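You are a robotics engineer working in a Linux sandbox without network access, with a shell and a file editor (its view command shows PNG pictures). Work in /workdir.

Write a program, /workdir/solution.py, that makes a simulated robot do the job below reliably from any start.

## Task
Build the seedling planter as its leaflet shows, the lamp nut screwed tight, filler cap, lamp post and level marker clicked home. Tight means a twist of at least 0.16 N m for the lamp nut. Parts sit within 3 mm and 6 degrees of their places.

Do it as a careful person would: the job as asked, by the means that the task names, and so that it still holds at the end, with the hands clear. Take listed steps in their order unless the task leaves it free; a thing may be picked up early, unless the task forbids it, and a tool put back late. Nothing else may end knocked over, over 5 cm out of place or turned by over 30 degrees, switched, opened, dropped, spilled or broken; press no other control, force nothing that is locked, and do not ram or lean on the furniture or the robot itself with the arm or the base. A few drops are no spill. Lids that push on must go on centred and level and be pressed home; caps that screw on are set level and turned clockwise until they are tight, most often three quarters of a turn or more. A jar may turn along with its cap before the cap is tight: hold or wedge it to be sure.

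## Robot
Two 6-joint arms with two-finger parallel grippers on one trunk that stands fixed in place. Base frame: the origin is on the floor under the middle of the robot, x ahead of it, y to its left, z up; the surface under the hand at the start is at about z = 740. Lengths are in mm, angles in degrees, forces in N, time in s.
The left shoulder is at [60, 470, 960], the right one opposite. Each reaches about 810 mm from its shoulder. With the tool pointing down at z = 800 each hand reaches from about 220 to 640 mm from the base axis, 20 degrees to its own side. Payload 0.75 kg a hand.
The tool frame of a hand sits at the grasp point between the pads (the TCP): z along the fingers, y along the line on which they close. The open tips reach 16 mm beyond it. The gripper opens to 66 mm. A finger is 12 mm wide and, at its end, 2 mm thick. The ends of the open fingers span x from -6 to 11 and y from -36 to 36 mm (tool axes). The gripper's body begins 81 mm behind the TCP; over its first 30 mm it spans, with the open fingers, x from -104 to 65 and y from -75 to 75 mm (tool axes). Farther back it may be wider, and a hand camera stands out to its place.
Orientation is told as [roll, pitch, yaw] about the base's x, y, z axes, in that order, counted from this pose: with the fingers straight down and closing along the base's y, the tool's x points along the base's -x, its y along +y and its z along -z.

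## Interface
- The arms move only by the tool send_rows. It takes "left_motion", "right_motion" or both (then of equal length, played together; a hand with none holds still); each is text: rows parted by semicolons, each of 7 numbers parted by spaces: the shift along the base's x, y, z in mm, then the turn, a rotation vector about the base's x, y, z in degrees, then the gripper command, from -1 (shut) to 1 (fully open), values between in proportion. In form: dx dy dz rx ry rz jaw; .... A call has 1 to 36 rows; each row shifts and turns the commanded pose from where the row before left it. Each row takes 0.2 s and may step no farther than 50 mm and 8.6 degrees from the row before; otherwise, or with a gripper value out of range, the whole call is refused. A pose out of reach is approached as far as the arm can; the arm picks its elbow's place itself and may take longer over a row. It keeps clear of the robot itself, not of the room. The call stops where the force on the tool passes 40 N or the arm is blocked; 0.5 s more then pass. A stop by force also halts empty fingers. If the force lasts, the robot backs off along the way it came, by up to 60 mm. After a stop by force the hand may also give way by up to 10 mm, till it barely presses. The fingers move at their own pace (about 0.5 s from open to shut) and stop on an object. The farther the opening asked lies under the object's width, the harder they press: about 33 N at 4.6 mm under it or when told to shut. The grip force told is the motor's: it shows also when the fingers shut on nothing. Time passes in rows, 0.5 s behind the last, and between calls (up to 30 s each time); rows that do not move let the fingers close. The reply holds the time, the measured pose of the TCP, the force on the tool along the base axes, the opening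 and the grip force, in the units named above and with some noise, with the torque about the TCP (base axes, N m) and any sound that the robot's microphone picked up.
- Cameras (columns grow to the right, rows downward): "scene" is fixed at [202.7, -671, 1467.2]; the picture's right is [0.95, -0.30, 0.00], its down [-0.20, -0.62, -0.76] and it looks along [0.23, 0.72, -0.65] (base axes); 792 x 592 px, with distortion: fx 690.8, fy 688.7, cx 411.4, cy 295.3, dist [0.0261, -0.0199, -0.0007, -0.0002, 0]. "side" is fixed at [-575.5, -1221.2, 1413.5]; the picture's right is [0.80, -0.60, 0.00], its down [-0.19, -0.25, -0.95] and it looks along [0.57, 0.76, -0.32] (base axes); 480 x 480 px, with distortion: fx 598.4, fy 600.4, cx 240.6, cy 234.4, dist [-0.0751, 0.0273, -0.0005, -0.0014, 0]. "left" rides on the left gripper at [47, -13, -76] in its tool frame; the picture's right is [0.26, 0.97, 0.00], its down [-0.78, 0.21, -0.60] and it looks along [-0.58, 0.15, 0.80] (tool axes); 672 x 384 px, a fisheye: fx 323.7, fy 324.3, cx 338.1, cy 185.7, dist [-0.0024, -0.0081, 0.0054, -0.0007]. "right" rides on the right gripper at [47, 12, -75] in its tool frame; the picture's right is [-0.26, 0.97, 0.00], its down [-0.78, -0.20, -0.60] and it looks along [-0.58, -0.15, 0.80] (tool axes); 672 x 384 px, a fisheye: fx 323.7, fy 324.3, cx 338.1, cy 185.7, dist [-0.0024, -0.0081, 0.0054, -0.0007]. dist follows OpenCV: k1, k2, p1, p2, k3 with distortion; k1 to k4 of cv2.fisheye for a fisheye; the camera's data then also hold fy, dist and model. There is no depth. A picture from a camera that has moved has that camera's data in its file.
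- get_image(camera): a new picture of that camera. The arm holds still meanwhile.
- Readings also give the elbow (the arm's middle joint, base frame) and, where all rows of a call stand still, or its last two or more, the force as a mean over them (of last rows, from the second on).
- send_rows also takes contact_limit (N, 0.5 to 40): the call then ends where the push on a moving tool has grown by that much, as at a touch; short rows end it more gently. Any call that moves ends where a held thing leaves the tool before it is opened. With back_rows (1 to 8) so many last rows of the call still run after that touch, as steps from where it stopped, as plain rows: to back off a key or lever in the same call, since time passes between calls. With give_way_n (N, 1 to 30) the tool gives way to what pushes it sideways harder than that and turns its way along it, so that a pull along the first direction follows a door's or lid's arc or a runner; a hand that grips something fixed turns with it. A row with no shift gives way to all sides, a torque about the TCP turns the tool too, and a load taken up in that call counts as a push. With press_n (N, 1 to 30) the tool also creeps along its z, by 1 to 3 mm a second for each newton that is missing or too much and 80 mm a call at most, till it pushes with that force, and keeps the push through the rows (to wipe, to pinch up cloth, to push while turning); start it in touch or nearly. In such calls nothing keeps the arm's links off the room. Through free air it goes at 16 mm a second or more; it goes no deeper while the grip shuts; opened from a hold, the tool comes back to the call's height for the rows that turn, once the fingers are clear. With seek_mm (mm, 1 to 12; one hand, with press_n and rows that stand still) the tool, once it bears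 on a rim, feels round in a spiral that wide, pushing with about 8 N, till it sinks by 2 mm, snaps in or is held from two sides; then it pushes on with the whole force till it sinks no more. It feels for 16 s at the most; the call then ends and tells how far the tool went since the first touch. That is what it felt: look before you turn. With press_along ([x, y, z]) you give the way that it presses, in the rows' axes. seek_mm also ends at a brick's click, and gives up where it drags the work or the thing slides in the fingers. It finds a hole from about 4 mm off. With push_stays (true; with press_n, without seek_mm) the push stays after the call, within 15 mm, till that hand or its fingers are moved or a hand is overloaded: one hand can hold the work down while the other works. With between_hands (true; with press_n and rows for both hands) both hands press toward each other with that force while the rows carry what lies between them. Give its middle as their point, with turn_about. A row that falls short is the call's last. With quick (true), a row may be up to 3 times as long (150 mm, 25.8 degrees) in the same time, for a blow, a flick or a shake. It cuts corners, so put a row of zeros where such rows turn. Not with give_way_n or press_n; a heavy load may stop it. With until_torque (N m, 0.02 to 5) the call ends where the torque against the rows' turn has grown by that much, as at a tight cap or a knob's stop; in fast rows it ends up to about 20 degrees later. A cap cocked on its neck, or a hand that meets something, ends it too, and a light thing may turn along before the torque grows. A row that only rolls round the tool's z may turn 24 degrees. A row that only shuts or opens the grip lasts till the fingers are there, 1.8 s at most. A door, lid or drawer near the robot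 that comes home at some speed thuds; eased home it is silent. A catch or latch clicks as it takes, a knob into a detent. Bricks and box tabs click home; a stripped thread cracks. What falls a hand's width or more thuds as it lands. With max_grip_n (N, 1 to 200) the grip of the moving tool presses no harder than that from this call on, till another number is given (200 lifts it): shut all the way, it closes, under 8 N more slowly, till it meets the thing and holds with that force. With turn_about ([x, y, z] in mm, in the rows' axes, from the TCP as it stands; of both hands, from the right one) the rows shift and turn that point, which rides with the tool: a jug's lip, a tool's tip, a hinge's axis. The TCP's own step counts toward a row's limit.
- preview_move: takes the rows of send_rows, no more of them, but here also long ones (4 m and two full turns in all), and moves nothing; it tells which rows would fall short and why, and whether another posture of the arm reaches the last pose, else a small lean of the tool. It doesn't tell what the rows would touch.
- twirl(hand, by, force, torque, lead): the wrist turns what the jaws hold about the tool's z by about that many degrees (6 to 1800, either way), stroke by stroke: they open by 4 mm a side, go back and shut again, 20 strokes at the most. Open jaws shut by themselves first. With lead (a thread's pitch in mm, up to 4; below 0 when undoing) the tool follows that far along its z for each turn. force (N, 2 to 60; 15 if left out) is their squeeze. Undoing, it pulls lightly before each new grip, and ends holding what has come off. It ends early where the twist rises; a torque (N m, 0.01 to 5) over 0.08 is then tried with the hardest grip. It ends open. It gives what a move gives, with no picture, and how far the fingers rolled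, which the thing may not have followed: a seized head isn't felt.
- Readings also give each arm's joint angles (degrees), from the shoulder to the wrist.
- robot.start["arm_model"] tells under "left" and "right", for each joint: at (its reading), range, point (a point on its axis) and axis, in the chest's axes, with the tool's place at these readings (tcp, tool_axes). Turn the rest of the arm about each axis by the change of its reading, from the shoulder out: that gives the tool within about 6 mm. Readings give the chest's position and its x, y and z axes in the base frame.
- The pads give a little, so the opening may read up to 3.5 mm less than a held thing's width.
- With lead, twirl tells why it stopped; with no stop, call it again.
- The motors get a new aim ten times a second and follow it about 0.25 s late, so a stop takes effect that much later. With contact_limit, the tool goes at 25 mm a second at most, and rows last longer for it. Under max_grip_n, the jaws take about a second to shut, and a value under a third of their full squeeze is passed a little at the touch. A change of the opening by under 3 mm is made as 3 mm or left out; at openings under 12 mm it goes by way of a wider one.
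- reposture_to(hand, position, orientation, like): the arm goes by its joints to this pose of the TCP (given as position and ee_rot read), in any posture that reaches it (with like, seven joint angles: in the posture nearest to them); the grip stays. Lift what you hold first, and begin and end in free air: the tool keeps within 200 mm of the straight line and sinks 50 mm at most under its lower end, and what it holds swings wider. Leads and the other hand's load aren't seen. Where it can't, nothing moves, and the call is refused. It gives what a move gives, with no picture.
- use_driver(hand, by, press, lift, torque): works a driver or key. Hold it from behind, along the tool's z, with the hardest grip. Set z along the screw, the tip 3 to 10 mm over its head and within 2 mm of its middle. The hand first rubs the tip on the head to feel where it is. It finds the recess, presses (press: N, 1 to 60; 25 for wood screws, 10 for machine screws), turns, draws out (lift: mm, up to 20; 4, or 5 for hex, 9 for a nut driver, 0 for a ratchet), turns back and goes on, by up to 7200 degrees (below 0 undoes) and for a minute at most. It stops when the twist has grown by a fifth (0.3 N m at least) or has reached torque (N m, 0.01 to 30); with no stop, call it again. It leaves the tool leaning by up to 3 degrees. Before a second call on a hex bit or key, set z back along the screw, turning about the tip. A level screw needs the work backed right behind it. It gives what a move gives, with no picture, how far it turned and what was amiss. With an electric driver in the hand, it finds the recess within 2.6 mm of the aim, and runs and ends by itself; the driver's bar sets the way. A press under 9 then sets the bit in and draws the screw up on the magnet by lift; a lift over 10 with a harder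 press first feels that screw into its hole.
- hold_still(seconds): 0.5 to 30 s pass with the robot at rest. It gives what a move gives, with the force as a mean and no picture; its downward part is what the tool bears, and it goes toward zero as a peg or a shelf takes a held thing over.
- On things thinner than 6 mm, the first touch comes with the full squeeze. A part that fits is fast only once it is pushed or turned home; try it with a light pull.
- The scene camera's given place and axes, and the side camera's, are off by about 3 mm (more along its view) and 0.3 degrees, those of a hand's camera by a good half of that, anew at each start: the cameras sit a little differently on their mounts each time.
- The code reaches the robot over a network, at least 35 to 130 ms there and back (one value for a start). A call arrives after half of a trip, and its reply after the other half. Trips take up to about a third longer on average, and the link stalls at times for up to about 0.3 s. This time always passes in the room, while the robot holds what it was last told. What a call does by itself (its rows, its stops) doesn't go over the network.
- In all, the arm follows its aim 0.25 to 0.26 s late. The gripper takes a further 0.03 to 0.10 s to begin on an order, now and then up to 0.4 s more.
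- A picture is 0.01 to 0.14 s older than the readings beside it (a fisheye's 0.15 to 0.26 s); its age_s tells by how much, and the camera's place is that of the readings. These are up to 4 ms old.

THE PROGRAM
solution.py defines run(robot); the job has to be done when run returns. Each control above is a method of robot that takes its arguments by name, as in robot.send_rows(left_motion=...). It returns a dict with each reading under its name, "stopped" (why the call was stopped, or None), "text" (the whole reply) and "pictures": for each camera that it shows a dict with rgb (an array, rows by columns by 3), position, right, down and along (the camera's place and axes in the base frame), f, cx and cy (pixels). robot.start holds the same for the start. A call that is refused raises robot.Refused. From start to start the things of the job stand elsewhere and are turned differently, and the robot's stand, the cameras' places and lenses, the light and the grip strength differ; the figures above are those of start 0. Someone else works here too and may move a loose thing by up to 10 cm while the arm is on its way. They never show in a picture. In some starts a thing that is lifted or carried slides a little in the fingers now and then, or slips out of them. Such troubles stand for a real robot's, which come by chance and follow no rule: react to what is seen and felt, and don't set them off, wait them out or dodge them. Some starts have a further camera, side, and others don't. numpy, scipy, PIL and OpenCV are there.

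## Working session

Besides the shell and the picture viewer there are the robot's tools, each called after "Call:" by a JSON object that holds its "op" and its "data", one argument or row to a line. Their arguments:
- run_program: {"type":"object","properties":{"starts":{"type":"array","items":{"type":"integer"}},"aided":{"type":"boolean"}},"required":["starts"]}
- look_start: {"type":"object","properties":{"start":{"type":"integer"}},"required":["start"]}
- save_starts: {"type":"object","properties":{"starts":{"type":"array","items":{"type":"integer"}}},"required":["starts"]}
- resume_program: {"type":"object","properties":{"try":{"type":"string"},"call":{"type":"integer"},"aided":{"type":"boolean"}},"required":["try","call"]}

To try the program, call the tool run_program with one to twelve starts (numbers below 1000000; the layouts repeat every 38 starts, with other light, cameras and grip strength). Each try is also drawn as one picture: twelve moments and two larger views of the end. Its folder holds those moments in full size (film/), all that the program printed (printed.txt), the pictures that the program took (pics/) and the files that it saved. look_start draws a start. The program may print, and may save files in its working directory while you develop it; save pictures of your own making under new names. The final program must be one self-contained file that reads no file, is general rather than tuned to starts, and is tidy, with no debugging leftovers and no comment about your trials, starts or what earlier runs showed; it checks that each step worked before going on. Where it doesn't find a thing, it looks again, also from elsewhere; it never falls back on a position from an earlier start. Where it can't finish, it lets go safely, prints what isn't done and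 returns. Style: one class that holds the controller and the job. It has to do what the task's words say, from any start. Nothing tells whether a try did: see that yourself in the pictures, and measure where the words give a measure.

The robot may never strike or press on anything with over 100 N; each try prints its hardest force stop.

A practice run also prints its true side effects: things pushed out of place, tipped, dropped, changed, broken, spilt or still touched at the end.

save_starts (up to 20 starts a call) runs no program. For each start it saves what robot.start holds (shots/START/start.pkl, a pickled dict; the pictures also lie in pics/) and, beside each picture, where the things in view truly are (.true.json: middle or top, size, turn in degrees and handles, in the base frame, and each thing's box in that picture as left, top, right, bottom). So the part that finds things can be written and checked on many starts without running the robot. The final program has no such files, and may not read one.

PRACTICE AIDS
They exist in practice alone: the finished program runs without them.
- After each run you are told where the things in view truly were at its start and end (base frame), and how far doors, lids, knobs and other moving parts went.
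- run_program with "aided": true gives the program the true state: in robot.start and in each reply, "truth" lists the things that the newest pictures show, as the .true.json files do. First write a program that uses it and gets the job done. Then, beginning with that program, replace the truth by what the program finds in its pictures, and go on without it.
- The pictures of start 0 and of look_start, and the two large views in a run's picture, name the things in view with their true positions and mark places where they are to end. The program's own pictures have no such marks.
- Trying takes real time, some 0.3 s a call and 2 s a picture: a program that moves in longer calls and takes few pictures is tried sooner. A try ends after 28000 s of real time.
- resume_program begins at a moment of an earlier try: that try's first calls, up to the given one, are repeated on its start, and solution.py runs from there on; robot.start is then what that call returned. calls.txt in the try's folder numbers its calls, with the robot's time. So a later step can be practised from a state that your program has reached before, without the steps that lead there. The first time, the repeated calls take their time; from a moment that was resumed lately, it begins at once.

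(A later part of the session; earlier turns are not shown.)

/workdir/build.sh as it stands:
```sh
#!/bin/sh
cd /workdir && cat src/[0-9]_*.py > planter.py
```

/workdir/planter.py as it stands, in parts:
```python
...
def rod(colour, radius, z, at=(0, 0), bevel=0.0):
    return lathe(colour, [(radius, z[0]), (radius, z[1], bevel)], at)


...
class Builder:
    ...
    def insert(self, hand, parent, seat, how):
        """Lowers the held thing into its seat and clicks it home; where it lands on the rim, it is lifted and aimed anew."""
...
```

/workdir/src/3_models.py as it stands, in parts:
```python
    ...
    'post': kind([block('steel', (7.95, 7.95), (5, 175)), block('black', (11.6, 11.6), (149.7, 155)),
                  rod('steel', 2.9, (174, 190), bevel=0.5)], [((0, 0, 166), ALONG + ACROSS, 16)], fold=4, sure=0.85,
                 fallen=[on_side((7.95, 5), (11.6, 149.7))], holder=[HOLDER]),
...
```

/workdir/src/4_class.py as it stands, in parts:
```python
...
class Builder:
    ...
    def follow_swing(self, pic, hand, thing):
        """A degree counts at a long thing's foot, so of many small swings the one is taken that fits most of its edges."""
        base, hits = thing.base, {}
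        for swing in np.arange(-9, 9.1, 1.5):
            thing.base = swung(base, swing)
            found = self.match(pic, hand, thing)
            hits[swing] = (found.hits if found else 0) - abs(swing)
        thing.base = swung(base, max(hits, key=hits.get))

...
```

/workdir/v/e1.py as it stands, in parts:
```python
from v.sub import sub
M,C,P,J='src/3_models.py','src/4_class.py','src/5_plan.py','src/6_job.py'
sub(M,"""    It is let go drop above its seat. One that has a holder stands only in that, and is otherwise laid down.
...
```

View /workdir/v/a.png

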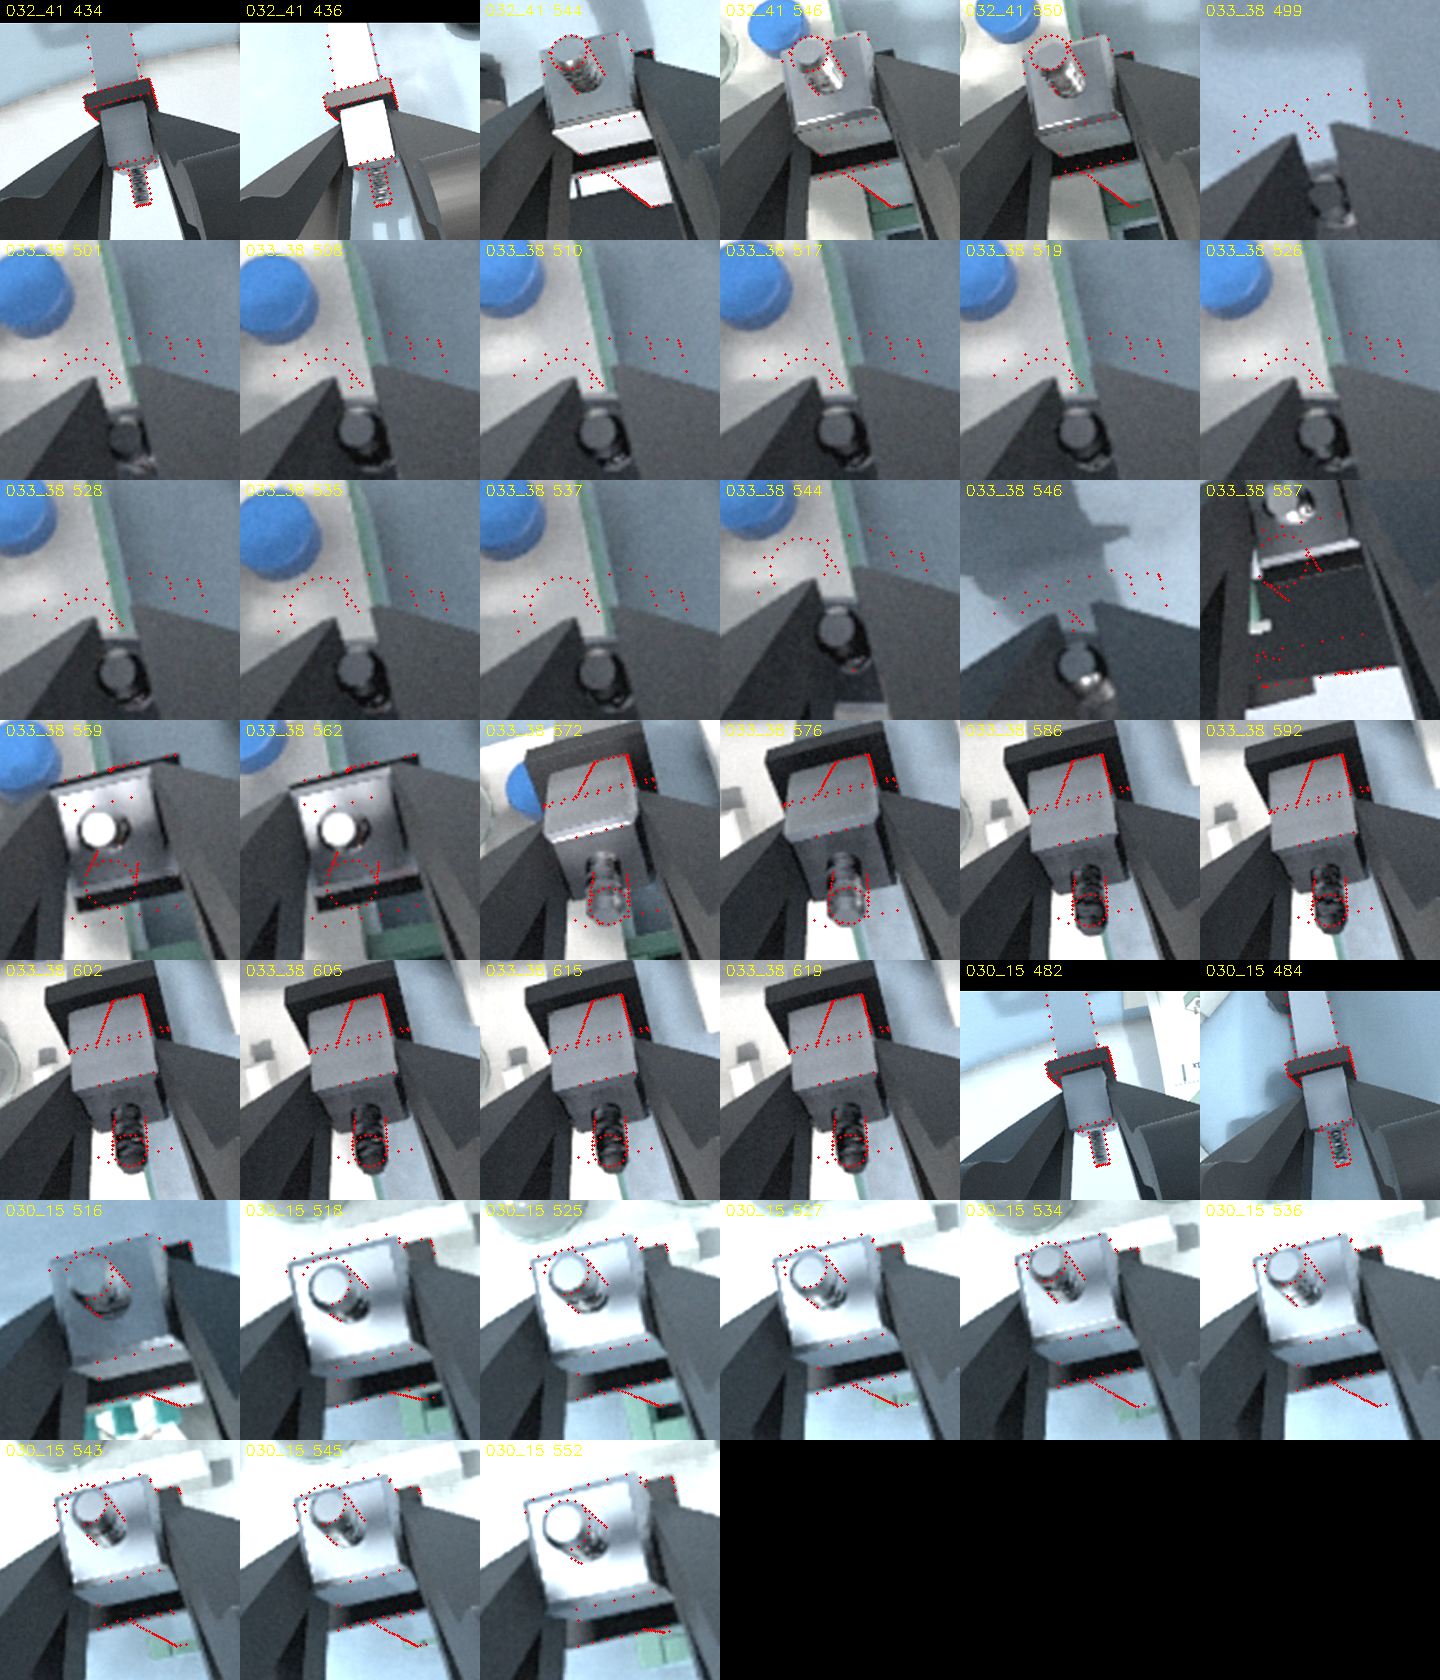

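```bash
cd /workdir && python - <<'EOF'
import sys;sys.path.insert(0,'/workdir')
from v.sub import sub
sub('src/4_class.py',"hits[swing] = (found.hits if found else 0) - abs(swing)","hits[swing] = (found.hits if found and found.hits > 0.45 * len(found.edges.P) else 0) - abs(swing)")
sub('src/3_models.py',"rod('steel', 2.9, (174, 190), bevel=0.5)","rod('steel', 2.7, (174, 189), bevel=0.5)")
EOF
./build.sh; OMP_NUM_THREADS=1 python v/t37.py 034_start66 030_start15 033_start38 | cut -c1-100 | awk 'NR%2'
```

```text
runs/033_start38
   501 False [ 0. -0.  0.  0.  0.  0.] foot [0. 0. 0.] [] 0.4s
   510 False [ 0. -0.  0.  0.  0.  0.] foot [0. 0. 0.] [] 0.5s
   519 False [ 0. -0.  0.  0.  0.  0.] foot [0. 0. 0.] [] 0.4s
   528 False [ 0. -0.  0.  0.  0.  0.] foot [0. 0. 0.] [] 0.5s
   537 False [ 0. -0.  0.  0.  0.  0.] foot [0. 0. 0.] [] 0.5s
   546 False [ 0. -0.  0.  0.  0.  0.] foot [0. 0. 0.] [] 0.4s
   557 True [-0.  -0.   0.1  0.  -0.   0.6] foot [-0.  -1.5  0.1] ['0.95 21/66'] 0.4s
   562 True [ 5.8 -0.3 16.2  0.6 14.6  0.2] foot [36.9 -2.  44.4] ['1.21 34/55'] 0.4s
   576 True [15.4  0.6  2.6 -0.2 51.7 -0.6] foot [147.5   1.8  60.7] ['1.05 73/124'] 0.5s
   592 True [18.4  1.  -3.   0.5 61.3  0.3] foot [177.9  -0.5  51.6] ['1.27 52/99'] 0.4s
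   605 True [17.9  1.  -4.5  0.3 64.7  0.2] foot [187.1   0.1  47.9] ['1.25 50/98'] 0.4s
   619 True [17.8  1.  -4.   0.4 64.9  0.3] foot [187.5  -0.3  48.2] ['1.27 55/97'] 0.4s
   488 True [ 0.   0.   0.3  0.1 -1.   0.1] foot [-2.2 -0.3 -1.5] ['0.86 47/81'] 0.3s
   494 True [-0.6  0.1  0.7  0.1 -1.6 -0.2] foot [-4.1  0.3 -2.3] ['1.16 56/80'] 0.4s
   503 True [-1.2 -0.   0.9  0.1 -3.7  0.2] foot [-9.2 -0.6 -6. ] ['1.16 50/79'] 0.4s
   508 True [-0.9 -0.   1.5  0.1 -3.3 -0.5] foot [-8.1  0.5 -4.7] ['1.07 51/82'] 0.4s
   516 True [-1.   0.   1.2  0.7 -5.1 -0.7] foot [-12.1  -0.2  -8.6] ['1.26 51/83'] 0.4s
   521 True [-1.1  0.1  0.8  0.8 -7.3 -0.8] foot [-16.5  -0.1 -13.3] ['1.06 56/83'] 0.4s
runs/034_start66
   544 True [ 0.6  0.1 -0.5  0.4 -0.1 -0.3] foot [ 0.3 -0.2 -0.7] ['1.01 49/78'] 0.4s
runs/030_start15
   484 True [ 0.9  0.2 -1.4  0.3  5.1  0.2] foot [ 10.8   0.  -12.3] ['0.88 49/87'] 0.3s
   516 True [-0.   0.1 -0.1  0.1  0.1 -0. ] foot [ 0.3 -0.1  0.2] ['1.33 54/80'] 0.3s
   525 True [ 0.   0.1 -0.1 -0.  -0.8  0. ] foot [-1.7  0.1 -1.4] ['1.07 45/82'] 0.4s
   534 True [ 0.   0.   0.3 -0.4 -4.1 -0.2] foot [-8.9  1.3 -7.3] ['1.01 45/84'] 0.4s
   543 True [ 0.4  0.  -0.1 -0.2 -3.  -0.4] foot [-6.3  1.2 -5.6] ['0.96 39/84'] 0.4s
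   552 True [-0.1  0.1 -0.2 -0.   3.2 -0.5] foot [7.2 1.1 5.3] ['1.27 41/60'] 0.4s
```

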